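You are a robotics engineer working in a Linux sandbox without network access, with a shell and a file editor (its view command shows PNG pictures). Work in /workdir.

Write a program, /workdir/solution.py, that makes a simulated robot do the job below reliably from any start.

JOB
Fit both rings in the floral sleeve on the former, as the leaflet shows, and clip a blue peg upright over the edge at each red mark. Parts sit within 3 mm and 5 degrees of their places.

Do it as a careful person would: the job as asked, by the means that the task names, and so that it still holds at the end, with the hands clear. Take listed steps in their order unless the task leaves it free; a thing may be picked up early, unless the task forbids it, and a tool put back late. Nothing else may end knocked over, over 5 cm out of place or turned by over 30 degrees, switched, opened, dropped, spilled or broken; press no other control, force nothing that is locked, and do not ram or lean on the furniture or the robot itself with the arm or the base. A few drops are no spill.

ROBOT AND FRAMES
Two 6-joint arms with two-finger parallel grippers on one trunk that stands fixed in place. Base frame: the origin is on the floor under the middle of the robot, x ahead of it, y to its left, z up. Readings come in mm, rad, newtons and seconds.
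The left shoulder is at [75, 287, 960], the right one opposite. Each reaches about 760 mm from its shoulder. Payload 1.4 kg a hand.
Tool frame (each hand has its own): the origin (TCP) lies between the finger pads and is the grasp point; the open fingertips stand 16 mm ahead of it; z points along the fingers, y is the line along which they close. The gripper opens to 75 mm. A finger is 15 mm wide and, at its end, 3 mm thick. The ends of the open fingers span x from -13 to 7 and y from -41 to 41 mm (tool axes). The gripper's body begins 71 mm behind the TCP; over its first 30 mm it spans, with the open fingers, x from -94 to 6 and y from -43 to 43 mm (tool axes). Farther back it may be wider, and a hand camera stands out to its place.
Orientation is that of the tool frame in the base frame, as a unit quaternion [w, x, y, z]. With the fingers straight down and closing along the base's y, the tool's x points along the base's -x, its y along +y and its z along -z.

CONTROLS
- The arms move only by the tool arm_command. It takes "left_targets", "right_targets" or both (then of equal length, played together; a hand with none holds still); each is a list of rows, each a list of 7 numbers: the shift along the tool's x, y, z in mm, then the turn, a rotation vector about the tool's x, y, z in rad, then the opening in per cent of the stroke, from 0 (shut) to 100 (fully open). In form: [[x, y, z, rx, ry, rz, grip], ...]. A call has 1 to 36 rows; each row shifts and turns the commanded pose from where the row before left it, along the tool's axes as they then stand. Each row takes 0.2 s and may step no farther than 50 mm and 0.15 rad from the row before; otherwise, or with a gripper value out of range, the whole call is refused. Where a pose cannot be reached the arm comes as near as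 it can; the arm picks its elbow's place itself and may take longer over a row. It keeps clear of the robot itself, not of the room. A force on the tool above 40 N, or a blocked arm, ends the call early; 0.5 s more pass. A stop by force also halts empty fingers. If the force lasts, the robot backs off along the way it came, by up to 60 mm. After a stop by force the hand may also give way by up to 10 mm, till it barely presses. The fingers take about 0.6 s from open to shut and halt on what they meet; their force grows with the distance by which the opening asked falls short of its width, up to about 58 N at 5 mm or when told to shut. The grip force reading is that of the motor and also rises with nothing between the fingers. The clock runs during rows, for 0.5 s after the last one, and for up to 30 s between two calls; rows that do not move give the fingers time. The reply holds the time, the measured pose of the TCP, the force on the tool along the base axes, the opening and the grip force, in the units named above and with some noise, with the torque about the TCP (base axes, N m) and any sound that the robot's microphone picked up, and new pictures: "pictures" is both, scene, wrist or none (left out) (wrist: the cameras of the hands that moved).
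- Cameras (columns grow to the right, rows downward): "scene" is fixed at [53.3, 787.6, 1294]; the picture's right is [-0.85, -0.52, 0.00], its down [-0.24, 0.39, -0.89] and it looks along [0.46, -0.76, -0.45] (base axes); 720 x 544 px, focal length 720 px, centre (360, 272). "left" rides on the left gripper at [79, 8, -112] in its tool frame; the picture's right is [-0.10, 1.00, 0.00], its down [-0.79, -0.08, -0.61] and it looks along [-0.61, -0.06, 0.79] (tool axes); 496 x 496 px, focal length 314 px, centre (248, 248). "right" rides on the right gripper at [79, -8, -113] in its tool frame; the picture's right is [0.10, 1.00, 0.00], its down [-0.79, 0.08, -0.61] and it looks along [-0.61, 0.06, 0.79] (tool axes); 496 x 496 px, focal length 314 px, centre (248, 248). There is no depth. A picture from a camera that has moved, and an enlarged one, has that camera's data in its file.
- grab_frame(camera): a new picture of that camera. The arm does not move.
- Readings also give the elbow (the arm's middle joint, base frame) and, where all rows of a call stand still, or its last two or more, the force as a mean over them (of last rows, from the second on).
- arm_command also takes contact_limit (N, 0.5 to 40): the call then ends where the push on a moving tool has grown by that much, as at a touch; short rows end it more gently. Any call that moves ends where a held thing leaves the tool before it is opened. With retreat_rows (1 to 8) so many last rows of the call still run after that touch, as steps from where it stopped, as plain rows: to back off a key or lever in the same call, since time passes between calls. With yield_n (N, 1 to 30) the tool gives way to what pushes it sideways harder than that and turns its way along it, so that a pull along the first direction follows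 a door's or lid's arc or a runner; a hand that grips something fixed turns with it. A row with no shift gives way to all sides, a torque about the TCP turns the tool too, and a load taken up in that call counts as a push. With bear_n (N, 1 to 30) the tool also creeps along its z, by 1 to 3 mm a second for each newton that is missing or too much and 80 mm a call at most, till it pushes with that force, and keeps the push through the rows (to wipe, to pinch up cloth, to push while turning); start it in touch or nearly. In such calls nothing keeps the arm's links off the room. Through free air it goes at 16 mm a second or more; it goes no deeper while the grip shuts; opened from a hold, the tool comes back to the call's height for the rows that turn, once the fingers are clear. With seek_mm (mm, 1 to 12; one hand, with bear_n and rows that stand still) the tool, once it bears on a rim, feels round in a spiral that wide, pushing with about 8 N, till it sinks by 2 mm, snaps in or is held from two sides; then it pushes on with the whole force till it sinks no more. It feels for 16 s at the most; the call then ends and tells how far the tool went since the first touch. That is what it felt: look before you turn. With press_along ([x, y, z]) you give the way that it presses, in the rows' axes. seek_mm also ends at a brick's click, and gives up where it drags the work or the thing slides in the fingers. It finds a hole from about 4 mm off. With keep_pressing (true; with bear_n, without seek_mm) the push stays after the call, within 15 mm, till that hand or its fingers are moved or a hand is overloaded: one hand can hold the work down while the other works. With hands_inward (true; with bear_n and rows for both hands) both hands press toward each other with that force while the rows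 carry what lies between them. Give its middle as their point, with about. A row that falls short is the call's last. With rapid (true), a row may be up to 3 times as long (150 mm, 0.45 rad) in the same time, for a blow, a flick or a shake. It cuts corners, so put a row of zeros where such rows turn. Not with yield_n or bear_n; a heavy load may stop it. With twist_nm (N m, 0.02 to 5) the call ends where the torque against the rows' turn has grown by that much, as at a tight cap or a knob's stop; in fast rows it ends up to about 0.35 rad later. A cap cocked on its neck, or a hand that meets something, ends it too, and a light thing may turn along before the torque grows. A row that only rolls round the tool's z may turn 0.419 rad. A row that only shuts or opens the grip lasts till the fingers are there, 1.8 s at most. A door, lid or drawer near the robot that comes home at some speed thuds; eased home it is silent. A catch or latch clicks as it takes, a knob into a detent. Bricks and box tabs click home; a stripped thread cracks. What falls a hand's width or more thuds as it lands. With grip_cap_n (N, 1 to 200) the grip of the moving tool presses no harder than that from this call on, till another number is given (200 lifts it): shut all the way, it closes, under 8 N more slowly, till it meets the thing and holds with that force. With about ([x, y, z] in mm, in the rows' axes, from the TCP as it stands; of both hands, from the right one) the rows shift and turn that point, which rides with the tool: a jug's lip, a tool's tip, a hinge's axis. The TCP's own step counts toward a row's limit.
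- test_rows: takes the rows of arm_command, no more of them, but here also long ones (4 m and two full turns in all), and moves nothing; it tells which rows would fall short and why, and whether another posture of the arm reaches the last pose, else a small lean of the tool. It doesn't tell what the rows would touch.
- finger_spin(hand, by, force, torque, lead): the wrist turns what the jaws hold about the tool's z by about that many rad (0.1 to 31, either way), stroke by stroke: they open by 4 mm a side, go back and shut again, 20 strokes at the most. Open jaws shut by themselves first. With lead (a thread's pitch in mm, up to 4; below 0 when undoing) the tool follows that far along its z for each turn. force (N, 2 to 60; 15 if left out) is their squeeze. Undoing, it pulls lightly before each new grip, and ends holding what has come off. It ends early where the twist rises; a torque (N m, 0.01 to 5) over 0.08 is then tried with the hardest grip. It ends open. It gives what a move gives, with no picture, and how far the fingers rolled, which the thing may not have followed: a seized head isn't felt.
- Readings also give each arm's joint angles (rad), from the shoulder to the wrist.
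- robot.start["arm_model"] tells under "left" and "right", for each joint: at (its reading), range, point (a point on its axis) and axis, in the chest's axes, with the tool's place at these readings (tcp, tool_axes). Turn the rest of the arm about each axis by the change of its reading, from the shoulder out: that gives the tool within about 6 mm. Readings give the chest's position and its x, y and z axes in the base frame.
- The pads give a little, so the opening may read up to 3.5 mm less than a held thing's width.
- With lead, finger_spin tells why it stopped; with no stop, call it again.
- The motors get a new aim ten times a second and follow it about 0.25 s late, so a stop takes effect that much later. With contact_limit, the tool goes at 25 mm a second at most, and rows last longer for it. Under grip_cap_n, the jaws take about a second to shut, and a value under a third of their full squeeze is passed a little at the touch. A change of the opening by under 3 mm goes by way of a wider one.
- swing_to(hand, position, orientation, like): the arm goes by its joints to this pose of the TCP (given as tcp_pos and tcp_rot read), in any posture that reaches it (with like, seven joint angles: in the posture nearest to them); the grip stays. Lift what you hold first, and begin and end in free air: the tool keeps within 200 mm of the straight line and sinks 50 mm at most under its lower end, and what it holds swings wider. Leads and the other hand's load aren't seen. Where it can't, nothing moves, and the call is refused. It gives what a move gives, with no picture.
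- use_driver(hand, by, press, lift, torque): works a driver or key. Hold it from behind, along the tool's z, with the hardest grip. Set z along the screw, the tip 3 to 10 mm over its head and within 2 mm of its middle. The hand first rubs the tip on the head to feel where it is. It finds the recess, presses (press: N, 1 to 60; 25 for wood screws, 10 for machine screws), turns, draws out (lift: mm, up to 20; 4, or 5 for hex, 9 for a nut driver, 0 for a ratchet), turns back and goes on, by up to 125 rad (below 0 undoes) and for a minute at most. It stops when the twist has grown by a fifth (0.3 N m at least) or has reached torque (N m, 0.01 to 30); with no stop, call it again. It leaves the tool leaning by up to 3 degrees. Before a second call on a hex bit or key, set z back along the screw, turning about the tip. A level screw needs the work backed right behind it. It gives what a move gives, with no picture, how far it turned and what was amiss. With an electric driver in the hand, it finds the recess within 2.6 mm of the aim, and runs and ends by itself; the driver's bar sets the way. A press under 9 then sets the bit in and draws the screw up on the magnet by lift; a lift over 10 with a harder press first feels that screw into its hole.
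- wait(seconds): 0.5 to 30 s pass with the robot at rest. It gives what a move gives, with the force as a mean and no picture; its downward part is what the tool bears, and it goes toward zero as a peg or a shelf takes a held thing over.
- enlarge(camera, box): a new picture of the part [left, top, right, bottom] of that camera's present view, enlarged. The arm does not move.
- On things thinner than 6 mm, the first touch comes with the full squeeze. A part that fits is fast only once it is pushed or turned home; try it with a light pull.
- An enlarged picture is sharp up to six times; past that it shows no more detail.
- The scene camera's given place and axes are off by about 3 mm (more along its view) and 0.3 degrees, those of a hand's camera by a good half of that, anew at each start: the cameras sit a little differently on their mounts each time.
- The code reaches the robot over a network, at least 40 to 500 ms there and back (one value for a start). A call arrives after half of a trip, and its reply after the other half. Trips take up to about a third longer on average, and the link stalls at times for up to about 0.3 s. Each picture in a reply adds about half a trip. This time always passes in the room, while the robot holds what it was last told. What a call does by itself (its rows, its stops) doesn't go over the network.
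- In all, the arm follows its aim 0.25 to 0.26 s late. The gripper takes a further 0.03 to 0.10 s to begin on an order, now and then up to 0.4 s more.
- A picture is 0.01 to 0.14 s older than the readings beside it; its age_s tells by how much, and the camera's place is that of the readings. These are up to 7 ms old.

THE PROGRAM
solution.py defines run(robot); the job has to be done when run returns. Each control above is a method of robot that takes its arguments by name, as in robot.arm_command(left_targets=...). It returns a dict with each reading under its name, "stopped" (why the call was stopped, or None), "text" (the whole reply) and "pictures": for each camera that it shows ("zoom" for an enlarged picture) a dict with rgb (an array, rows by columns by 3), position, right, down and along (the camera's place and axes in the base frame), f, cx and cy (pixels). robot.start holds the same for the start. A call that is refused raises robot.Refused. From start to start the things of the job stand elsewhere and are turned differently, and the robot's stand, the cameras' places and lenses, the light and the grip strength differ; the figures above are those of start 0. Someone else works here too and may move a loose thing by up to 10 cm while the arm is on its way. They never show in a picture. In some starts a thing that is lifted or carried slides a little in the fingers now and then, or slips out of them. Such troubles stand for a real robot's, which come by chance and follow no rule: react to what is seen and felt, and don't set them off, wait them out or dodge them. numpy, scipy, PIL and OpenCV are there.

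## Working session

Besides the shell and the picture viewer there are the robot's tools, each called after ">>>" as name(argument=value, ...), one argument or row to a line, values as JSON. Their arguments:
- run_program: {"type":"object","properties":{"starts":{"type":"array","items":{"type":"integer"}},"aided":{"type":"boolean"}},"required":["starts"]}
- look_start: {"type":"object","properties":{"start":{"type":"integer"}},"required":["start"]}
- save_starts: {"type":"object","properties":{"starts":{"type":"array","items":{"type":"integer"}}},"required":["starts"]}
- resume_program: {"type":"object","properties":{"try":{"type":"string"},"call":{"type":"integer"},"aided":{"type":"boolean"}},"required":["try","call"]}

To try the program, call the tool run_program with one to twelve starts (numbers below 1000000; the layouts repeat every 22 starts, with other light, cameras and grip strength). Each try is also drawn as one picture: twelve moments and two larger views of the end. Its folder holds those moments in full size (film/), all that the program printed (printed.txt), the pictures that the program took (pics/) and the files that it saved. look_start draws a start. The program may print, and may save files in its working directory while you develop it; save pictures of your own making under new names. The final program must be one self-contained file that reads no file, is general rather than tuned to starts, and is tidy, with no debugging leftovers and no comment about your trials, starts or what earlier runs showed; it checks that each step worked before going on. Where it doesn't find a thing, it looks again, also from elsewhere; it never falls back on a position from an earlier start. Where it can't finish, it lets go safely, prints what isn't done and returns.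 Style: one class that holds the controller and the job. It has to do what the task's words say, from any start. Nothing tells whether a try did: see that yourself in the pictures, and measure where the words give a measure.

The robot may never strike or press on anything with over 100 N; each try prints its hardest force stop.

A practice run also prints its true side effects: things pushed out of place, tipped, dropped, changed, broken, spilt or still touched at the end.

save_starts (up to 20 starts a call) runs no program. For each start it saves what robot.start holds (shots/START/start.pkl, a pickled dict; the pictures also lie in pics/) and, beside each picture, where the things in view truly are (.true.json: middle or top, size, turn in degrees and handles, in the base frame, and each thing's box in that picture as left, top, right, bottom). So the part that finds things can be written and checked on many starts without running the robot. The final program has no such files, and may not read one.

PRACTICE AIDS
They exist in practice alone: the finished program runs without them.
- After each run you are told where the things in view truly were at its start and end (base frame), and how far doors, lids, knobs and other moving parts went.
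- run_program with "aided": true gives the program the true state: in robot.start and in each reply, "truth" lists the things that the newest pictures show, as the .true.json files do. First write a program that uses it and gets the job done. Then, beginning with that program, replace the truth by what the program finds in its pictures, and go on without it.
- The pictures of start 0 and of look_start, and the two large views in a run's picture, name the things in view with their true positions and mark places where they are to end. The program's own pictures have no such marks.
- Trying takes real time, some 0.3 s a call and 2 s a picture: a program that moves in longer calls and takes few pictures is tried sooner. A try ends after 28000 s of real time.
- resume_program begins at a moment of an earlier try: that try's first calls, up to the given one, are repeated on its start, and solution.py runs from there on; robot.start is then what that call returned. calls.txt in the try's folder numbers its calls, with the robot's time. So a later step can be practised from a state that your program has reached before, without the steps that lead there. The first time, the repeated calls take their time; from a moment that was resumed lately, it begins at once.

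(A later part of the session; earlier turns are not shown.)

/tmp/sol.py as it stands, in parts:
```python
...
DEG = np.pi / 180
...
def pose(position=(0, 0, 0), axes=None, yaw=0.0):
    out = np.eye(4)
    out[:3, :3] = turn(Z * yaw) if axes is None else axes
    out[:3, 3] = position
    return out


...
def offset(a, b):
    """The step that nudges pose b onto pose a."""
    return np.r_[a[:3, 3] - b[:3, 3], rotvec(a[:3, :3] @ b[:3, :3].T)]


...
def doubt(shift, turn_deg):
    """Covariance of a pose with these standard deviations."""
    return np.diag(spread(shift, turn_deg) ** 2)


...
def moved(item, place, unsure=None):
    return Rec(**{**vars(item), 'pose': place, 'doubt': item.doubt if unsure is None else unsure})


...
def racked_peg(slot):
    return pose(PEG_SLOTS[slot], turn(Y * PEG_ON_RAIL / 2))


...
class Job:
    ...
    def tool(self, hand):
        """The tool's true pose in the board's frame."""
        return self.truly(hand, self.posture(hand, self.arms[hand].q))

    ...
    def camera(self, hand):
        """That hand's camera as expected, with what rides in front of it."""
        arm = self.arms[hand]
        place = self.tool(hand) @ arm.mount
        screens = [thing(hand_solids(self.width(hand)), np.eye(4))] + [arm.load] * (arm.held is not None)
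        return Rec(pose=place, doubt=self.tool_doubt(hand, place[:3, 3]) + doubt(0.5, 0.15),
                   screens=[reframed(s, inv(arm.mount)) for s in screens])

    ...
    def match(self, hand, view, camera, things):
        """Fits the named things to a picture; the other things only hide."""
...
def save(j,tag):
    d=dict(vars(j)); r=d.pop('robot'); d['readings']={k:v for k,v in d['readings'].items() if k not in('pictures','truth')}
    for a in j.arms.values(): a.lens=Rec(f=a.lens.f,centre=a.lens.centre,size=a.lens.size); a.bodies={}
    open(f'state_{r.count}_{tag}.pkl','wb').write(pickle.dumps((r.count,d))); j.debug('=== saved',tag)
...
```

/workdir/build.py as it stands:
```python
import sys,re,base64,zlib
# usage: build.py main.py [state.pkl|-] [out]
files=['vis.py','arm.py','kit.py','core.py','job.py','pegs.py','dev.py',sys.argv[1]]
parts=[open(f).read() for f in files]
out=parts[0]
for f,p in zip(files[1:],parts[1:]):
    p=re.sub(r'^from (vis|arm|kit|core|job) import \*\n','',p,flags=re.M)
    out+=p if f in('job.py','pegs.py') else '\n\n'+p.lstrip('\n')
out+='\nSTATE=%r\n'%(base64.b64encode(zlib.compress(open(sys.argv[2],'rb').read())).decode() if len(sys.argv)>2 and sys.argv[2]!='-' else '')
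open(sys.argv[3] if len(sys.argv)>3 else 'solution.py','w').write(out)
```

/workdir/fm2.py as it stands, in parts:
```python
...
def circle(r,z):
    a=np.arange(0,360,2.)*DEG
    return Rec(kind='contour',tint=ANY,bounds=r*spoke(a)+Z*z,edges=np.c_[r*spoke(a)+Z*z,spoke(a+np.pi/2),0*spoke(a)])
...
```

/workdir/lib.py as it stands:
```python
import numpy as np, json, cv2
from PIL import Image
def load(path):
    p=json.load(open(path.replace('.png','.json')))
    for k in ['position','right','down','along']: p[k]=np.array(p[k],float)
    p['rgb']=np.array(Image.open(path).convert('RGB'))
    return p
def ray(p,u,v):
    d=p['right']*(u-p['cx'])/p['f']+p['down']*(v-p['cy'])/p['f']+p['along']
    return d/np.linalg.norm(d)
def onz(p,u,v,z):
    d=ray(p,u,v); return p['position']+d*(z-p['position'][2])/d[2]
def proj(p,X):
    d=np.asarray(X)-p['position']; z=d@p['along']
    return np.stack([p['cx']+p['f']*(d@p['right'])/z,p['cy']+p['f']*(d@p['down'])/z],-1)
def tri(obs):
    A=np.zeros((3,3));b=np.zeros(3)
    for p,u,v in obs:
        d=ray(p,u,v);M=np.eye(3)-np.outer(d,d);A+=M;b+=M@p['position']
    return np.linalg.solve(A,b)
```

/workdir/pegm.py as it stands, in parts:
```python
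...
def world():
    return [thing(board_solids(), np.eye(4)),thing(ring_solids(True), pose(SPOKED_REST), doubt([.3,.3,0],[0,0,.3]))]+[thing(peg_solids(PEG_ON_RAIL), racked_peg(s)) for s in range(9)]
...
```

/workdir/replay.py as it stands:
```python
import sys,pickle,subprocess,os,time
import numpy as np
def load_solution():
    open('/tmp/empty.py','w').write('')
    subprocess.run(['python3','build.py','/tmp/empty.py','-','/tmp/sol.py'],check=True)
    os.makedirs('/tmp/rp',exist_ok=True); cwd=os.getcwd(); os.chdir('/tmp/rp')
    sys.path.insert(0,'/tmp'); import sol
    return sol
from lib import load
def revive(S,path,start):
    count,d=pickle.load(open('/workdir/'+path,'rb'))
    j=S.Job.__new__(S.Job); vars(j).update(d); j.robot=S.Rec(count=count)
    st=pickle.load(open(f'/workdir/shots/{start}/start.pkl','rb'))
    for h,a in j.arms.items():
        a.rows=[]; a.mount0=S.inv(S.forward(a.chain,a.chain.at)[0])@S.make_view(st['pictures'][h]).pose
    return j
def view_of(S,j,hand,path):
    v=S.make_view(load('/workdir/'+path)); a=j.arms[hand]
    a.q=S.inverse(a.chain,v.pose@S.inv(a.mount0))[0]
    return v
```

```bash
cd /workdir && sed -n 60,200p runs/024_start14/log.txt | cut -c1-190
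```

```text
[61 t78] placed sleeve [0.6  0.22 0.66] 0.35 255 0.99
[61 t78] === saved before_fit_spoked_ring
[61 t78] ##### fit_spoked_ring
[63 t83]   L24l sc0.70 [ 0.2  0.8 -0.1][ 0.1  0.1 -0. ] board:498/0.85 former:368/0.94 spoked:381/0.96 sleeve:300/0.98
[65 t86]   L25r sc0.81 [ 0.1  0.2 -0.2][ 0.2 -0.1 -0. ] board:298/0.97 former:305/0.95 spoked:374/1.00 sleeve:208/1.00
[65 t86] hold 49 2.69
[67 t90]   L26r sc0.74 [-2.3  1.5 -0.4][0.2 0.3 0.1] board:169/0.93 former:48/0.94 spoked:306/0.88 sleeve:73/1.00
[69 t92]   L27r sc0.70 [-0.1  0.3  0.3][ 0. -0. -0.] board:181/0.89 former:48/0.98 spoked:339/0.80 sleeve:49/0.98
[70 t94]    settled 1 [-1.9 -0.8 -3.9] [ 0.2 -0.5  0. ]
[72 t96]    settled 1 [-0.5  0.5  0.4] [-0.3  0.6 -0.2]
[73 t97] grip 38.9 55.4
[76 t101]   L28r sc0.69 [-2.5  1.1 -2.9][0.1 0.2 0.2] board:8/1.00 former:194/0.84 sleeve:165/0.88
[76 t101]   L28r sc0.51 [-0.3 -0.3 -0. ][-0.2 -0.3  0.7] load:293/0.65
[77 t101]   L29l sc0.73 [ 0.2 -0.2 -0.2][-0.  -0.1  0. ] board:67/1.00 former:262/0.89 sleeve:211/0.91
[77 t101]   L29l sc0.69 [-0.6  0.6 -1.8][-0.1  0.6 -0.6] load:293/0.94
[77 t101] lower [ 4.28 -1.26 -4.52] [ 0.07 -0.98 -0.56]
[82 t108]    settled 5 [ 0.6 -0.   0.8] [ 0.2 -0.5 -0. ]
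[83 t108]   L30l sc0.73 [0.2 0.  0.1][-0. -0.  0.] board:69/1.00 former:257/0.87 sleeve:210/0.93
[83 t108]   L30l sc0.71 [1.3 0.1 4.4][ 0.1 -0.4 -0.1] load:270/0.90
[83 t108] lower [-0.73  0.03 -3.53] [ 0.07 -0.13  0.1 ]
[86 t111]    settled 3 [ 0.1 -0.1  0.4] [ 0.2 -0.6  0.1]
[87 t111]   L31l sc0.73 [0.1 0.  0. ][-0. -0.  0.] board:69/1.00 former:253/0.87 sleeve:210/0.95
[87 t111]   L31l sc0.68 [ 1.1 -0.3  3.2][ 0.1 -0.4  0. ] load:272/0.88
[87 t111] lower [-1.13  0.28 -2.82] [ 0.03 -0.12  0.03]
[92 t116]    settled 5 [ 1.8 -0.5  1.8] [ 0.3 -0.7 -0.1]
[93 t116]   L32r sc0.68 [ 0.2 -1.8 -0. ][ 0.  0. -0.] board:10/1.00 former:158/0.82 sleeve:170/0.91
[93 t116]   L32r sc0.52 [-0.1 -0.3 -0.9][-0.  -0.3 -0.2] load:293/0.70
[94 t116]   L33l sc0.72 [ 0.1  0.1 -0.2][-0. -0.  0.] board:68/0.96 former:257/0.88 sleeve:210/0.92
[94 t116]   L33l sc0.75 [-0.1 -0.1 -0.4][-0.1  0.4 -0. ] load:276/0.93
[94 t116] lower [1.7  1.51 3.23] [ 0.4  -0.8   0.07]
[95 t119]    settled 1 [-0.3  0.7  1. ] [ 0.1 -0.4  0.1]
[96 t119]   L34l sc0.73 [0.1 0.2 0.1][-0. -0.  0.] board:68/0.99 former:252/0.85 sleeve:211/0.93
[96 t119]   L34l sc0.72 [ 0.8 -0.1  1.7][-0.1 -0.2 -0. ] load:273/0.90
[96 t119] lower [-1.16  0.7  -0.64] [ 0.24 -0.2   0.17]
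[98 t121]   L35l sc0.70 [-0.1  0.3  0.2][-0. -0.  0.] board:68/1.00 former:244/0.90 sleeve:204/0.82
[98 t121]   L35l sc0.77 [-0.5  0.7 -1.5][0.1 0.4 0.1] load:270/0.95
[101 t124]   L36l sc0.72 [0.1 0.2 0.1][-0. -0.  0.] board:68/0.97 former:259/0.88 sleeve:214/0.93 spoked:334/0.89
[101 t124] placed spoked [ 0.05 -0.    0.38] 0.11 334 0.89
[101 t124] plan 160.0 125.0 right
[101 t124] === saved before_turn_former
[101 t124] ##### turn_former right 2 2.79
[102 t128] turn right 2 240.0 160.0 62.0
[104 t131]   L37r sc0.71 [ 0.2  1.1 -0.3][-0.1 -0.   0.1] board:99/0.79 former:145/0.93 sleeve:171/0.92 spoked:270/0.90
[105 t132]    settled 1 [ 1.1 -1.3  0.9] [-0.6 -0.3  0.1]
[109 t136]    settled 3 [-0.2 -1.1  0.5] [-0.4 -0.1  0.4]
[110 t137] grip 17.7 55.3
[114 t144]   L38l sc0.73 [0.9 0.4 0.4][-0.   0.1 -0. ] board:144/0.99 former:217/0.95 sleeve:258/0.94 spoked:234/0.79
[114 t144]   L39l sc0.65 [ 0.4 -0.1  0.1][ 0.  0. -0.] board:145/0.99 former:212/0.82 sleeve:258/0.94 spoked:241/0.58
[114 t144]   L40l sc0.63 [0.7 0.2 0.3][ 0.   0.1 -0. ] board:144/1.00 former:235/0.75 sleeve:258/0.94 spoked:227/0.54
[114 t144]   L41l sc0.64 [ 0.6 -0.   0.2][ 0.   0.  -0.1] board:145/0.99 former:226/0.71 sleeve:258/0.95 spoked:234/0.64
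[114 t144]   L42l sc0.62 [0.7 0.2 0.3][-0.   0.1 -0. ] board:144/1.00 former:245/0.64 sleeve:259/0.95 spoked:236/0.64
[114 t144]   L43l sc0.60 [0.5 0.1 0.1][ 0.  0. -0.] board:145/1.00 former:229/0.55 sleeve:258/0.95 spoked:228/0.56
[114 t144]   L44l sc0.60 [0.9 0.3 0.3][-0.   0.1 -0.1] board:144/1.00 former:262/0.55 sleeve:259/0.95 spoked:229/0.62
[114 t144]   L45l sc0.61 [0.8 0.3 0.1][-0.   0.1 -0.1] board:144/0.99 former:261/0.56 sleeve:258/0.95 spoked:236/0.64
[114 t144]   L46l sc0.74 [0.8 0.5 0.6][ 0.   0.1 -0. ] board:144/0.99 former:216/0.95 sleeve:259/0.95 spoked:233/0.79
[114 t144] turned former [ 0.91  1.   -0.  ] -80.63 -80.55
[114 t144] placed spoked [ 0.04 -0.2   0.2 ] 0.2 233 0.79
[114 t144] placed sleeve [-0.14  0.04  0.43] 0.22 259 0.95
[114 t144] === saved before_clip_peg
[114 t144] ##### clip_peg right 4
[114 t144] fetch right 8 62.0 -80.0
[116 t155]   L47r sc0.73 [-3.1 -0.9  0.2][-0.2 -0.1 -0.1] board:53/0.81 8:43/0.95
[118 t158]    settled 1 [0.8 0.6 0.2] [-0.1 -0.1  0. ]
[119 t159] grip 5.7 54.6
[122 t167]   L48r sc0.75 [ 1.  -2.5  2.8][ 0.2 -0.2 -0.2] former:53/0.91 sleeve:65/0.85 spoked:137/0.97
[122 t167]   L48r sc0.65 [ 1.4  0.8 -0.4][ 1.7 -1.1  0.2] load:72/0.81
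[123 t167]   L49l sc0.70 [-0.   0.  -0.2][ 0.  -0.   0.1] board:47/1.00 former:160/0.81 sleeve:235/0.94 spoked:338/0.84
[123 t167]   L49l sc0.70 [-1.4 -0.5  0.3][-0.3  1.1  1.6] load:51/0.98
[124 t170]    settled 0 [0.7 1.2 1.2] [ 0.1  0.1 -0.1]
[125 t170]   L50r sc0.74 [ 1.  -0.5  0.6][ 0.1 -0.1  0. ] former:70/0.97 sleeve:75/0.87 spoked:167/0.95
[125 t170]   L50r sc0.61 [ 0.4  0.2 -0. ][ 0.  -0.  -0.2] load:72/0.78
[126 t170]   L51l sc0.70 [ 0.2  0.  -0. ][ 0. -0.  0.] board:47/1.00 former:141/0.83 sleeve:229/0.93 spoked:334/0.84
[126 t170]   L51l sc0.74 [-0.6 -0.5  0.2][-0.1  0.1  0.5] load:51/0.94
[126 t170] peg error 22 [-1.53 -1.59 -0.49] [-0.09 -0.03  0.3 ]
[127 t172]    settled 1 [ 0.5 -0.2 -0.2] [-0.2  0.  -0.1]
[128 t172]   L52l sc0.70 [0.2 0.1 0.1][ 0. -0.  0.] board:48/1.00 former:139/0.86 sleeve:231/0.92 spoked:334/0.83
[128 t172]   L52l sc0.72 [ 0.2 -0.2 -0. ][-0.1 -0.   0.1] load:51/0.90
[128 t172] peg error 22 [-0.79  0.16  0.05] [0.25 0.03 0.17]
[130 t174]   L53r sc0.69 [ 0.3  0.2 -1. ][0.1 0.1 0. ] board:4/1.00 former:113/0.87 sleeve:86/0.87 spoked:187/0.92
[130 t174]   L53r sc0.61 [0.3 0.4 0.1][ 0.1 -0.1 -0.1] load:72/0.76
[131 t174]   L54l sc0.69 [ 0.2  0.1 -0. ][ 0. -0.  0.] board:47/1.00 former:116/0.91 sleeve:198/0.91 spoked:246/0.77
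[131 t174]   L54l sc0.70 [-0.7 -0.5  0. ][-0.1  0.1  0.1] load:46/0.93
[131 t174] peg error 0 [-0.9  -1.22  6.14] [-0.48 -0.22  0.13]
[134 t178]    settled 3 [ 0.7 -0.2  0.8] [ 0.2 -0.  -0.3]
[135 t178]   L55l sc0.69 [0.1 0.2 0.2][ 0. -0.  0.] board:40/1.00 former:112/0.92 sleeve:188/0.93 spoked:211/0.76
[135 t178]   L55l sc0.73 [ 0.7 -0.   0.5][-0.  -0.2  0.1] load:40/0.95
[135 t178] peg error 0 [-0.84 -0.39 -0.39] [-0.38  0.05  0.37]
[136 t180] eased 5.8 17.2
[137 t182] eased 8.0 9.6
[138 t183] eased 8.1 5.0
[142 t187]   L56l sc0.74 [-0.1  0.5  0.4][-0.  0.  0.] board:159/1.00 former:210/0.94 sleeve:276/0.92 spoked:323/0.83 8:56/0.93
[143 t187]   L57r sc0.67 [-0.2  0.3 -0. ][-0.1 -0.1  0.2] board:1/0.00 former:72/0.96 sleeve:77/0.91 spoked:169/0.92 8:83/0.72
[143 t187] placed spoked [-0.49 -0.21  0.41] 0.31 169 0.92
[143 t187] placed sleeve [-0.88 -0.67  0.08] 0.31 77 0.91
[143 t187] peg placed 4 [ 1.   -0.44 -0.35] [-1.6   1.61  3.97] 83 0.72
[145 t190]   L58r sc0.73 [-0.6  0.2 -0.5][-0.1 -0.   0. ] former:53/0.92 sleeve:60/0.93 spoked:118/0.94 8:72/0.96
[147 t192]    settled 1 [-1.2  0.2 -0.4] [-0.2 -0.1  0. ]
[148 t193] grip 5.2 54.9
[149 t193]   L59r sc0.68 [0.3 0.2 1. ][-0.1 -0.1  0. ] board:11/1.00 former:112/0.85 sleeve:71/0.92 spoked:169/0.90
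[149 t193]   L59r sc0.66 [ 1.   0.5 -1.4][ 0.9 -0.2 -0.1] load:67/0.88
[150 t193]   L60l sc0.68 [ 0.2 -0.1 -0.1][ 0. -0. -0.] board:37/1.00 former:99/0.91 sleeve:186/0.92 spoked:215/0.75
[150 t193]   L60l sc0.66 [-1.  -0.7  0.4][-0.4  1.1  0.2] load:41/0.90
[150 t193] peg error 0 [ 1.01 -0.27  0.14] [-0.77  1.15  3.84]
[153 t197]    settled 3 [ 0.1 -0.2  0.5] [ 0.9  0.4 -1. ]
[154 t197]   L61l sc0.68 [0.1 0.1 0. ][ 0. -0.  0.] board:37/1.00 former:110/0.88 sleeve:188/0.92 spoked:219/0.75
[154 t197]   L61l sc0.69 [-0.3  0.6 -0.4][-0.1  0.1  0.5] load:42/0.88
[154 t197] peg error 0 [ 0.49  0.36 -1.  ] [-0.84 -0.35  1.4 ]
[155 t199] eased 5.9 16.6
[156 t200] eased 7.7 9.8
[157 t201] eased 8.0 5.2
[161 t204]   L62l sc0.73 [0.  0.4 0.5][-0.  0.  0.] board:159/0.99 former:215/0.93 sleeve:281/0.91 spoked:329/0.83 8:57/0.96
[162 t204]   L63r sc0.70 [-0.   0.1 -0.1][-0.1 -0.1  0.1] board:1/0.00 former:64/0.94 sleeve:73/0.86 spoked:165/0.92 8:83/0.86
[162 t204] placed spoked [-0.48 -0.22  0.4 ] 0.31 165 0.92
[162 t204] placed sleeve [-0.81 -0.6  -0.  ] 0.32 73 0.86
[162 t204] peg placed 4 [ 0.98  0.07 -1.49] [-1.23  1.4   3.49] 83 0.86
[162 t204] === saved before_turn_former
[162 t204] ##### turn_former left 2 2.18
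[163 t210] turn left 2 159.6 125.0 70.0
[165 t214]   L64l sc0.71 [-2.1 -0.8 -0. ][ 0.  -0.2  0.2] board:45/0.98 sleeve:95/0.91 spoked:23/1.00 8:66/0.83
[165 t214]    settled 0 [-2.2 -1.9 -2.9] [ 0.3 -0.5 -0. ]
[169 t218]    settled 3 [-0.4 -0.8  0.6] [ 0.  -0.1  0.1]
[170 t219] grip 18.1 54.5
[174 t224]   L65r sc0.73 [ 0.2 -1.2 -0.6][-0.  -0.1 -0.1] board:70/0.99 former:335/0.94 sleeve:291/0.92 spoked:356/0.87
[174 t224]   L66r sc0.73 [ 0.3 -1.4 -0.6][-0.  -0.  -0.1] board:70/0.99 former:335/0.93 sleeve:291/0.93 spoked:356/0.86 8:60/0.87
[174 t224] turned former [ 1.47  1.53 -0.  ] -115.87 -115.9
[174 t224] placed spoked [-0.03 -0.03  0.46] 0.11 356 0.86
[174 t224] placed sleeve [-0.12 -0.69 -0.15] 0.25 291 0.93
[174 t224] === saved before_clip_peg
[174 t224] ##### clip_peg right 5
[175 t229] fetch right 7 60.0 -80.0
[177 t237]   L67r sc0.69 [-0.3 -0.2 -0.7][ 0.1  0.1 -0.1] board:71/0.82 7:41/0.85
[179 t239]    settled 1 [-0.4  0.2  1. ] [ 0.1  0.  -0. ]
[180 t240] grip 6.3 55.3
[183 t248]   L68r sc0.77 [ 0.1 -0.6  1.1][ 0.1 -0.2 -0. ] board:4/1.00 former:17/0.88 sleeve:63/0.94 spoked:130/0.98 8:48/0.96
[183 t248]   L68r sc0.62 [ 1.5  0.9 -0.5][ 1.9 -1.2 -0. ] load:54/0.81
[184 t248]   L69l sc0.69 [-0.1 -0.3 -0.2][ 0.  0. -0.] board:55/1.00 former:194/0.88 sleeve:202/0.93 spoked:329/0.85 8:68/0.88
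[184 t248]   L69l sc0.77 [-0.3 -0.2  0.2][-0.8  1.9  1.7] load:49/0.98
[187 t253]    settled 2 [-0.1  1.1 -0.6] [0.2 0.1 0.1]
[188 t253]   L70r sc0.71 [ 0.6 -0.7 -0.1][-0.   0.  -0.1] board:8/1.00 former:36/0.89 sleeve:72/0.94 spoked:181/0.91 8:46/0.78
[188 t253] SLID
[188 t253]   L70r sc0.71 [ 2.1  0.9 -0. ][-0.5  2.2  3.7] load:58/0.88
```

```bash
cd /workdir && grep -n "TROUBLE" runs/024_start2/log.txt; awk '/before_clip_peg/{n++} n>=8' runs/024_start2/log.txt | head -50 | cut -c1-200; cat mm.py
```

```text
508:[475 t678] TROUBLE the peg is not seen in the fingers
528:[490 t697] TROUBLE the peg is not seen in the fingers
548:[507 t717] TROUBLE the peg is not seen in the fingers
567:[523 t736] TROUBLE the peg is not seen in the fingers
[433 t620] === saved before_clip_peg
[433 t620] ##### clip_peg left 2
[433 t620] fetch left 2 52.0 -80.0
[435 t627]   L142l sc0.69 [-1.5 -0.6  0.5][-0.  -0.1 -0.2] board:234/0.88 2:55/0.91
[441 t633]    settled 5 [ 1.  -1.5  2.7] [-0.4 -0.2 -0. ]
[442 t634] grip 6.7 59.2
[445 t642]   L143l sc0.69 [0.7 2.5 0.3][ 0.  -0.   0.3] former:99/0.82 sleeve:70/0.81 spoked:210/0.90 8:2/0.00 6:23/0.78 1:72/0.93 5:58/0.90 4:46/0.96
[445 t642]   L143l sc0.57 [ 1.9 -0.  -0.8][-1.  -2.7 -1.1] load:64/0.73
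[446 t642]   L144r sc0.67 [-0.1 -0.2  0.1][ 0.  0. -0.] board:47/1.00 former:166/0.87 sleeve:118/0.95 spoked:260/0.78 8:79/0.90 0:59/0.95 7:62/0.74 6:43/0.51 1:3/1.00 5:51/0.86 4:75/0.80
[446 t642]   L144r sc0.72 [0.3 0.3 0.8][-0.2  2.9 -1.4] load:50/0.96
[451 t649]    settled 4 [-0.  -0.2  0.3] [ 0.1 -0.1  0.1]
[452 t649]   L145l sc0.71 [-0.3 -1.3 -0.5][ 0.1  0.1 -0.2] board:3/1.00 former:105/0.85 sleeve:74/0.84 spoked:203/0.91 8:14/0.93 6:12/1.00 1:68/0.99 5:60/0.85 4:36/0.89
[452 t649]   L145l sc0.63 [ 0.2 -0.  -0.1][ 0.2 -0.1 -0. ] load:58/0.79
[453 t649]   L146r sc0.68 [ 0. -0.  0.][-0.   0.1 -0. ] board:43/1.00 former:166/0.84 sleeve:115/0.95 spoked:258/0.81 8:79/0.91 0:55/0.96 7:62/0.74 6:43/0.53 1:3/1.00 5:50/0.84 4:78/0.85
[453 t649]   L146r sc0.77 [-0.5  0.  -0.1][ 0.   0.2 -0.3] load:35/0.97
[453 t649] peg error 22 [-1.14  1.49 -0.75] [ 0.04 -0.25 -0.51]
[455 t653]    settled 2 [ 0.3 -0.3  1.8] [-0.1  0.   0.2]
[456 t653]   L147r sc0.68 [-0.  -0.2 -0. ][ 0.  0. -0.] board:44/0.98 former:164/0.87 sleeve:115/0.94 spoked:262/0.80 8:76/0.91 0:55/0.95 7:61/0.75 6:42/0.50 1:3/1.00 5:50/0.86 4:79/0.85
[456 t653]   L147r sc0.79 [ 0.  -0.1 -0.2][-0.   0.  -0.1] load:36/0.94
[456 t653] peg error 22 [-0.33  0.27 -2.01] [ 0.1  -0.03 -0.25]
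[458 t656]   L148l sc0.73 [-0.1 -1.  -0.2][-0.1 -0.1 -0.2] board:25/1.00 former:101/0.95 sleeve:98/0.91 spoked:185/0.92 8:24/0.83 6:1/0.00 1:51/1.00 5:56/0.88 4:33/0.82
[458 t656]   L148l sc0.60 [ 0.2 -0.   0.1][ 0.1 -0.1 -0.1] load:60/0.75
[459 t656]   L149r sc0.68 [ 0.  -0.2  0. ][ 0. -0.  0.] board:44/1.00 former:164/0.86 sleeve:116/0.91 spoked:258/0.79 8:74/0.93 0:50/0.92 7:61/0.74 6:43/0.53 1:3/0.67 5:55/0.84 4:79/0.84
[459 t656]   L149r sc0.75 [-0.7  0.1  0. ][ 0.   0.  -0.2] load:23/0.96
[459 t656] peg error 0 [ 0.75  0.74 -0.08] [ 0.   -0.65 -0.13]
[460 t660] eased 7.1 15.4
[461 t661] eased 7.9 8.7
[462 t664] eased 8.3 6.5
[466 t667]   L150r sc0.70 [-0.  -0.1 -0.1][ 0. -0. -0.] board:155/0.92 former:262/0.86 sleeve:215/0.94 spoked:258/0.83 8:76/0.92 0:51/0.98 7:61/0.75 6:43/0.51 1:39/0.82 5:51/0.82 4:79/0.87 2:42/0.90
[467 t667]   L151l sc0.69 [-0.2  0.1  0.8][-0.1 -0.1  0. ] former:97/0.81 sleeve:69/0.86 spoked:201/0.89 8:12/1.00 1:68/1.00 5:61/0.89 4:59/0.86 2:85/0.86
[467 t667] placed spoked [-0.22 -0.09  0.27] 0.57 201 0.89
[467 t667] placed sleeve [-0.86  0.4   2.85] 0.61 69 0.86
[467 t667] peg placed 2 [ 2.44 -0.06 -1.05] [0.15 3.34 0.16] 85 0.86
[469 t671]   L152l sc0.69 [-0.4  0.  -0.4][ 0.1 -0.  -0.1] board:11/1.00 former:104/0.82 sleeve:75/0.75 spoked:205/0.92 8:5/1.00 6:25/0.96 1:69/0.94 5:59/0.98 4:55/0.96 2:90/0.82
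[470 t673]    settled 0 [ 1.7 -1.1  0.2] [-0.  -0.   0.1]
[471 t674] grip 6.5 58.8
[472 t674]   L153l sc0.72 [-0.2  0.4  0.5][-0.  -0.2 -0. ] board:22/1.00 former:98/0.83 sleeve:99/0.86 spoked:192/0.91 8:9/1.00 6:23/1.00 1:54/0.94 5:55/1.00 4:34/0.97
[472 t674]   L153l sc0.63 [-0.1  0.3 -1.3][1.1 0.3 0.3] load:59/0.78
[473 t674]   L154r sc0.67 [-0.1 -0.  -0.3][-0.1 -0.1 -0. ] board:42/1.00 former:163/0.82 sleeve:115/0.92 spoked:262/0.80 8:75/0.95 0:50/0.94 7:61/0.74 6:42/0.52 1:1/0.00 5:51/0.88 4:80/0.86
[473 t674]   L154r sc0.75 [-0.8 -0.1  0. ][ 0.1  0.1 -2. ] load:23/0.96
[473 t674] peg error 0 [ 2.24 -0.13 -1.22] [-0.24  3.02  0.59]
[474 t678]    settled 1 [-0.7  0.6  0.8] [ 1.3 -0.7  1.5]
[475 t678]   L155r sc0.67 [ 0.4  0.1 -0.2][-0. -0.  0.] board:42/1.00 former:164/0.85 sleeve:115/0.96 spoked:258/0.78 8:76/0.89 0:51/0.96 7:61/0.75 6:43/0.44 1:1/1.00 5:51/0.82 4:81/0.85
[475 t678]   L155r sc0.76 [-0.7 -0.2 -0. ][ 0.1  0.1 -1.9] load:24/0.92
[475 t678] TROUBLE the peg is not seen in the fingers
[479 t683]   L156l sc0.72 [-0.   0.1 -0.3][ 0.   0.2 -0. ] former:51/0.75 sleeve:62/0.85 spoked:197/0.94 6:27/1.00 1:77/0.94 5:60/0.92 4:49/0.78
[479 t683]   L156l sc0.62 [ 0.2 -0.  -0. ][-0.2  0.1 -0.3] load:52/0.77
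[480 t683]   L157r sc0.67 [ 0.2 -0.2 -0.1][-0. -0.  0.] board:46/0.96 former:164/0.88 sleeve:128/0.93 spoked:255/0.78 8:75/0.93 0:59/0.92 7:61/0.75 6:45/0.60 1:4/1.00 5:55/0.84 4:82/0.79
[480 t683]   L157r sc0.79 [-0.5  0.   0.2][-0.1  0.4 -0.9] load:49/0.96
[482 t688]    settled 1 [ 0.1  0.1 -1.8] [ 0.  -0.1  0.2]
import sys,glob
from PIL import Image,ImageDraw
# usage: mm.py run cols scale numbers...   -> /tmp/m.png
run,cols,sc=sys.argv[1],int(sys.argv[2]),float(sys.argv[3])
fs=[glob.glob(f'/workdir/runs/{run}/L{int(n):03d}_*.jpg')[0] for n in sys.argv[4:]]
ims=[Image.open(f).convert('RGB') for f in fs]
ims=[i.resize((int(i.width*sc),int(i.height*sc)),Image.LANCZOS) for i in ims]
w=max(i.width for i in ims);h=max(i.height for i in ims)
m=Image.new('RGB',(w*cols,h*((len(ims)+cols-1)//cols)))
for k,i in enumerate(ims):
    ImageDraw.Draw(i).text((3,3),fs[k][-10:-4],fill=(255,255,0)); m.paste(i,((k%cols)*w,(k//cols)*h))
m.save('/tmp/m.png')
```

```bash
cd /workdir && grep -n "TROUBLE" runs/024_start16/log.txt; awk '/before_clip_peg/{n++} n>=4' runs/024_start16/log.txt | head -50 | cut -c1-200
```

```text
311:[287 t465] TROUBLE the fingers missed the peg
316:[294 t474] TROUBLE the fingers missed the peg
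321:[303 t486] TROUBLE the fingers missed the peg
326:[312 t497] TROUBLE the fingers missed the peg
[281 t452] === saved before_clip_peg
[281 t452] ##### clip_peg right 7
[281 t452] fetch right 6 64.0 -80.0
[283 t459]   L100r sc0.75 [-1.2 -0.4 -0.1][ 0.  -0.1 -0.1] board:100/0.88 6:38/0.97
[286 t464]    settled 2 [-0.5 -1.  -0.8] [-0.1  0.3 -0.1]
[287 t465] grip 0.0 42.9
[287 t465] TROUBLE the fingers missed the peg
[290 t469] fetch right 6 64.0 -80.0
[292 t470]   L101r sc0.70 [-0.2  0.3  0. ][-0.   0.2  0. ] board:94/0.87 6:31/0.87
[293 t473]    settled 0 [ 0.4  0.4 -0.4] [ 0.   0.2 -0. ]
[294 t474] grip 0.2 43.4
[294 t474] TROUBLE the fingers missed the peg
[297 t478] fetch right 6 64.0 -80.0
[299 t480]   L102r sc0.70 [0.2 0.5 0.2][-0.1  0.1  0.1] board:93/0.94 6:32/0.88
[302 t484]    settled 2 [-0.5 -0.4 -0.7] [-0.1 -0.1 -0.4]
[303 t486] grip 0.0 42.5
[303 t486] TROUBLE the fingers missed the peg
[306 t490] fetch right 6 64.0 -80.0
[308 t491]   L103r sc0.70 [-0.2  0.   0.1][-0.1  0.  -0. ] board:93/0.92 6:35/0.80
[311 t496]    settled 2 [ 0.1 -0.4  0.7] [-0.2 -0.  -0.3]
[312 t497] grip 0.0 43.3
[312 t497] TROUBLE the fingers missed the peg
[317 t508]   L104l sc0.75 [-0.2  0.7  0.2][-0.  -0.   0.1] board:165/1.00 former:260/0.93 sleeve:280/0.93 spoked:308/0.92 8:45/1.00 0:67/0.78 7:40/0.93
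[318 t508]   L105r sc0.69 [0.4 0.6 0.3][0.  0.1 0. ] board:117/0.89 former:249/0.88 sleeve:293/0.90 spoked:343/0.86 8:58/0.79 0:48/0.83 7:62/0.90
[318 t508] placed sleeve [-0.67 -1.09  0.53] 0.14 293 0.9
[318 t508] placed spoked [0.08 0.1  0.25] 0.16 343 0.86
[318 t508] peg placed 4 [ 1.59 -0.27 -0.28] [-0.89  1.34 -1.53] 58 0.79
[318 t508] peg placed 5 [ 1.42 -1.49  2.38] [-0.39  3.34 -1.11] 48 0.83
[318 t508] peg placed 6 [ 1.51 -0.2   0.4 ] [-0.16  3.1  -1.11] 62 0.9
```

```bash
cd /workdir && python3 mm.py 024_start16 2 1.6 100 101 102 103
```

```text
(no output)
```

View /tmp/m.png

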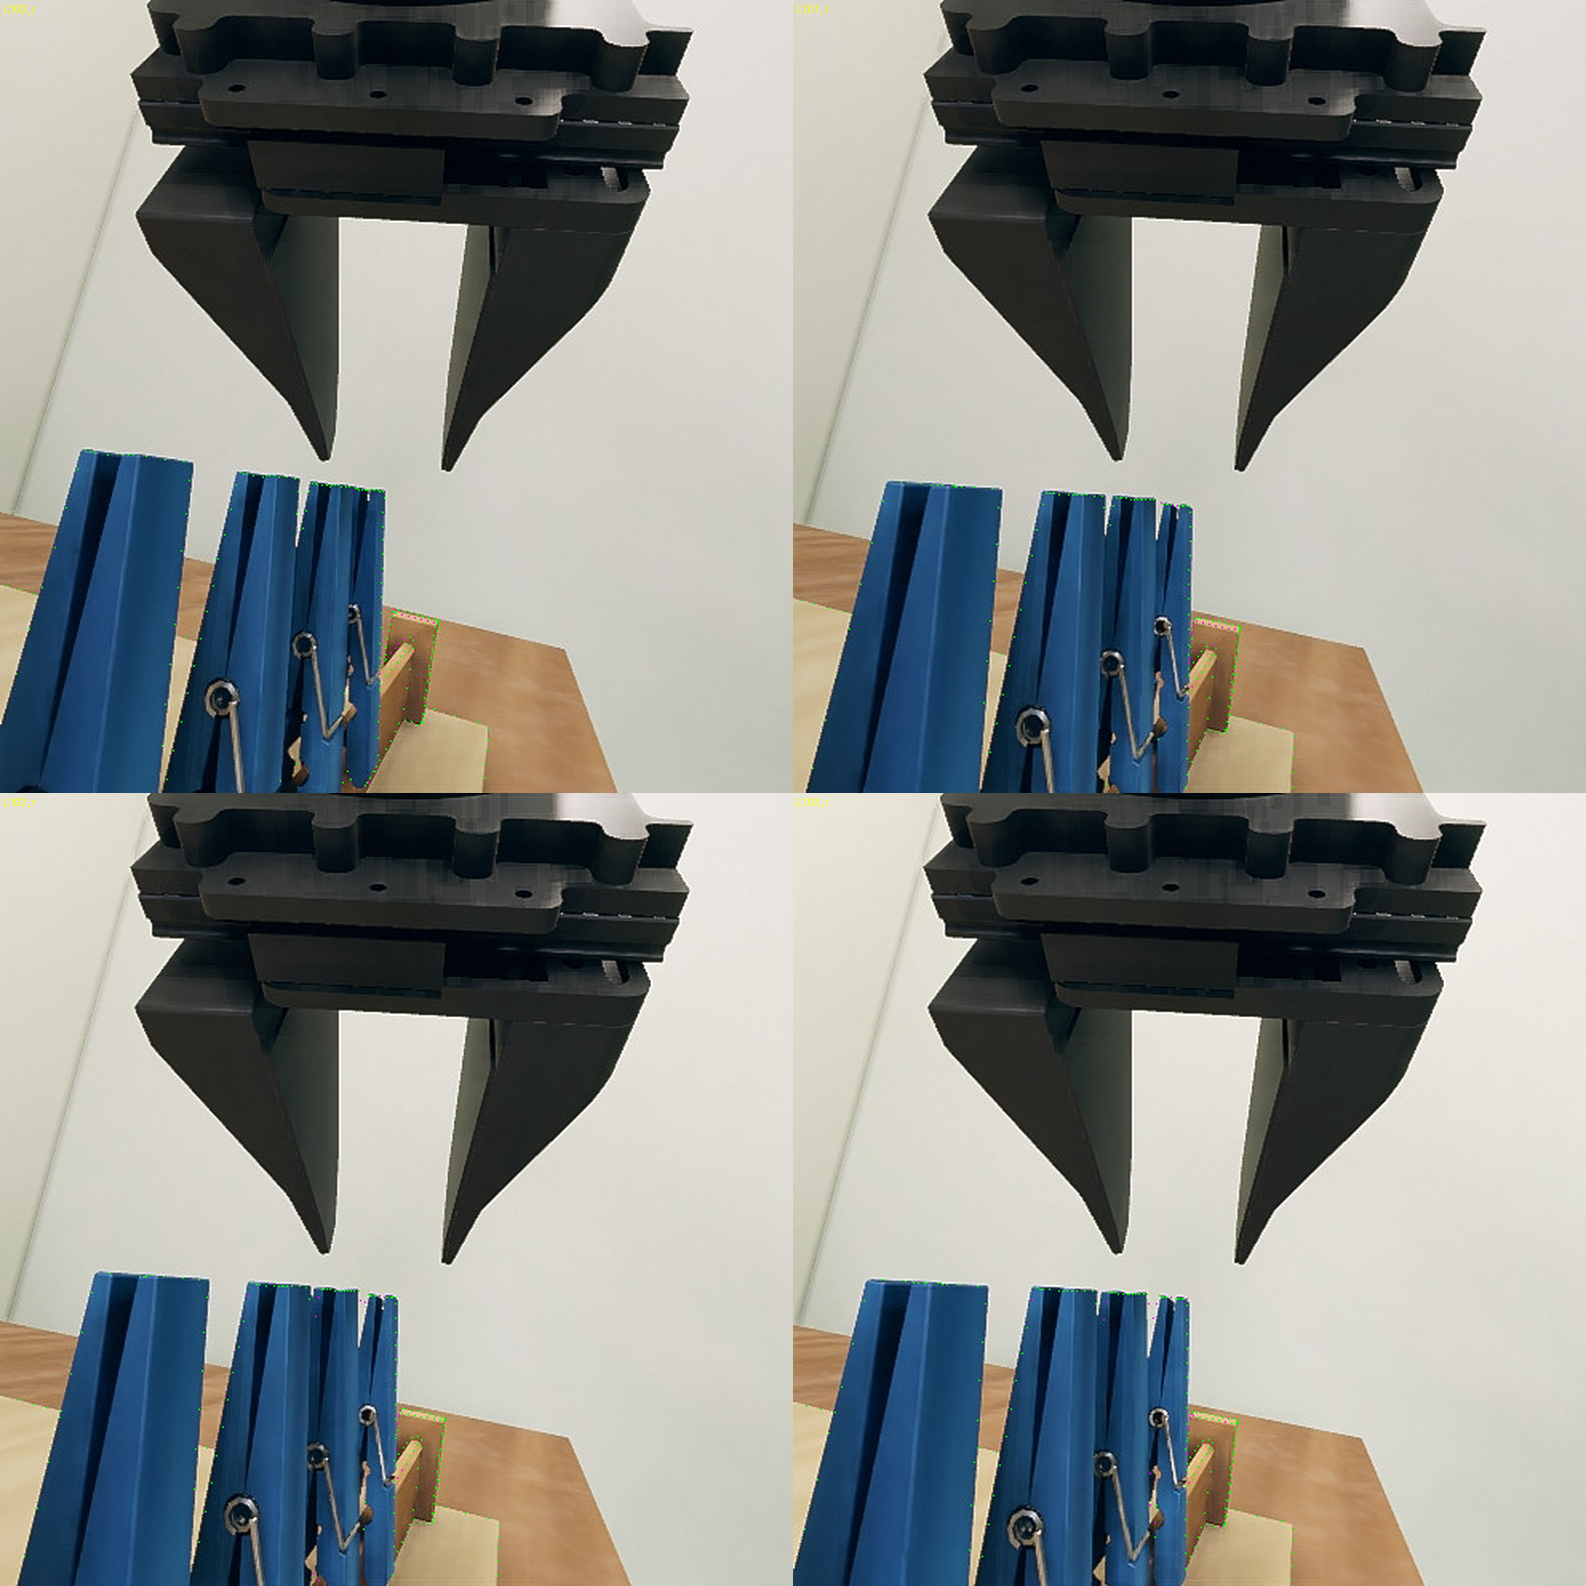

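```bash
cd /workdir && grep -n "grab_frame" runs/024_start16/calls.txt | tail -8; ls runs/024_start16/pics | tail -16; cat > t5.py <<'EOF'
from replay import *
S=load_solution(); from sol import *
from PIL import Image
import glob
R='runs/024_start16'
j=revive(S,R+'/state_281_before_clip_peg.pkl',16)
print({k:v.pose[:3,3].round(1) for k,v in j.world.items() if isinstance(k,int)})
fs=sorted(glob.glob('/workdir/'+R+'/pics/*_right.png'))[-4:]
ims=[]
for f in fs:
    v=view_of(S,j,'right',f[9:])
    cam=j.camera('right'); print(f,'tool',j.tool('right')[:3,3].round(1),np.sqrt(np.diag(cam.doubt))[:3].round(2))
    th={k:(moved(t,t.pose,doubt([.5,4,2],[4,1,1])) if k in j.racked else t) for k,t in j.world.items()}
    r=j.match('right',v,cam,th)
    print(r.score,offset(r.camera.pose,cam.pose)[:3].round(1))
    for k in sorted(j.racked):
        t=r.things[k]
        if t.seen: e=offset(t.pose,racked_peg(k)); print('  ',k,e[:3].round(1),(e[3:]/DEG).round(1),t.seen,round(t.share,2),np.sqrt(np.diag(t.doubt))[:3].round(1))
    im=cv2.resize(v.rgb,None,fx=4,fy=4,interpolation=cv2.INTER_CUBIC)
    for p,h in zip(r.edges.pixel,r.edges.hit): cv2.circle(im,tuple(((p+.5)*4).astype(int)),1,(0,255,0) if h else (255,0,255),-1)
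    ims.append(im[::-1,::-1][1150:1984,700:1150])
Image.fromarray(np.hstack(ims)).save('/tmp/m.png')
EOF
python3 t5.py
```

```text
255:255 412.4 s grab_frame
263:263 422.2 s grab_frame
272:272 436.0 s grab_frame
274:274 439.8 s grab_frame
283:283 459.4 s grab_frame
292:292 470.9 s grab_frame
299:299 480.2 s grab_frame
308:308 491.7 s grab_frame
312_right.json
312_right.png
320_zoom.json
320_zoom.png
322_right.json
322_right.png
332_right.json
332_right.png
339_right.json
339_right.png
348_right.json
348_right.png
358_zoom.json
358_zoom.png
359_zoom.json
359_zoom.png
{1: array([-175.2, -167. ,   57. ]), 2: array([-175.2, -198. ,   57. ]), 3: array([-175.2, -229. ,   57. ]), 4: array([-175.2, -260. ,   57. ]), 5: array([-175.2, -291. ,   57. ]), 6: array([-175.2, -322. ,   57. ]), 8: array([ 73. ,  11.8, 156.1]), 0: array([ 49. ,  55.1, 159. ]), 7: array([  0.9,  73.7, 156.8])}
/workdir/runs/024_start16/pics/322_right.png tool [-173.1 -310.2  108.3] [1.03 1.21 0.97]
0.7392798369522855 [-2.9 -0.2  0.5]
   3 [ 0.3 -0.1 -1.2] [-0.2 -0.   0.1] 23 1.0 [0.4 0.9 0.5]
   4 [-0.   0.6 -1. ] [-0.6  0.3  0. ] 25 1.0 [0.4 1.1 0.4]
   5 [ 0.   1.1 -0.9] [-0.1  0.  -0. ] 15 1.0 [0.5 1.9 0.4]
   6 [ 0.7 -0.4 -0.5] [-1.7 -0.7 -0.1] 39 0.97 [0.3 1.3 0.3]
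/workdir/runs/024_start16/pics/332_right.png tool [-170.4 -311.4  110.7] [0.99 1.18 0.92]
0.7202098588160494 [-2.5  0.5  1.1]
   3 [ 0.3  0.5 -0.2] [-0.1  0.6 -0.1] 25 1.0 [0.4 0.9 0.5]
   4 [ 0.1  1.3 -0.1] [-0.5  0.5  0. ] 20 0.95 [0.5 1.2 0.5]
   5 [-0.1 -2.1  0.1] [ 0.1 -0.   0. ] 16 0.81 [0.5 2.2 0.4]
   6 [-0.1 -1.5 -1.1] [ 4.  -0.3 -0.1] 30 0.97 [0.4 2.2 0.4]
/workdir/runs/024_start16/pics/339_right.png tool [-171.5 -310.9  110. ] [0.99 1.18 0.92]
0.7168926994084418 [-2.7  0.6  1.2]
   3 [ 0.3  0.6 -0.3] [-0.3  0.3 -0. ] 24 1.0 [0.4 0.9 0.5]
   4 [ 0.   1.5 -0.1] [-0.7  0.3 -0. ] 23 0.96 [0.5 1.2 0.5]
   5 [-0.  -0.8 -0.2] [0.4 0.2 0. ] 15 0.87 [0.5 2.2 0.4]
   6 [-0.2 -2.1 -1.1] [ 4.6 -0.5 -0.1] 31 0.94 [0.4 2.2 0.4]
/workdir/runs/024_start16/pics/348_right.png tool [-171.8 -312.7  110.8] [0.96 1.15 0.88]
0.7058759371904548 [-2.4  0.3  1.3]
   3 [ 0.3  1.  -0.1] [ 0.2  0.6 -0.1] 24 1.0 [0.4 0.9 0.5]
   4 [0.1 1.8 0.1] [-0.5  0.4  0. ] 24 0.96 [0.5 1.2 0.5]
   5 [ 0.   0.4 -0.1] [ 0.1  0.2 -0. ] 16 0.75 [0.5 2.3 0.4]
   6 [-0.2 -2.2 -0.8] [ 5.5 -0.6 -0.1] 31 0.94 [0.4 2.2 0.4]
```

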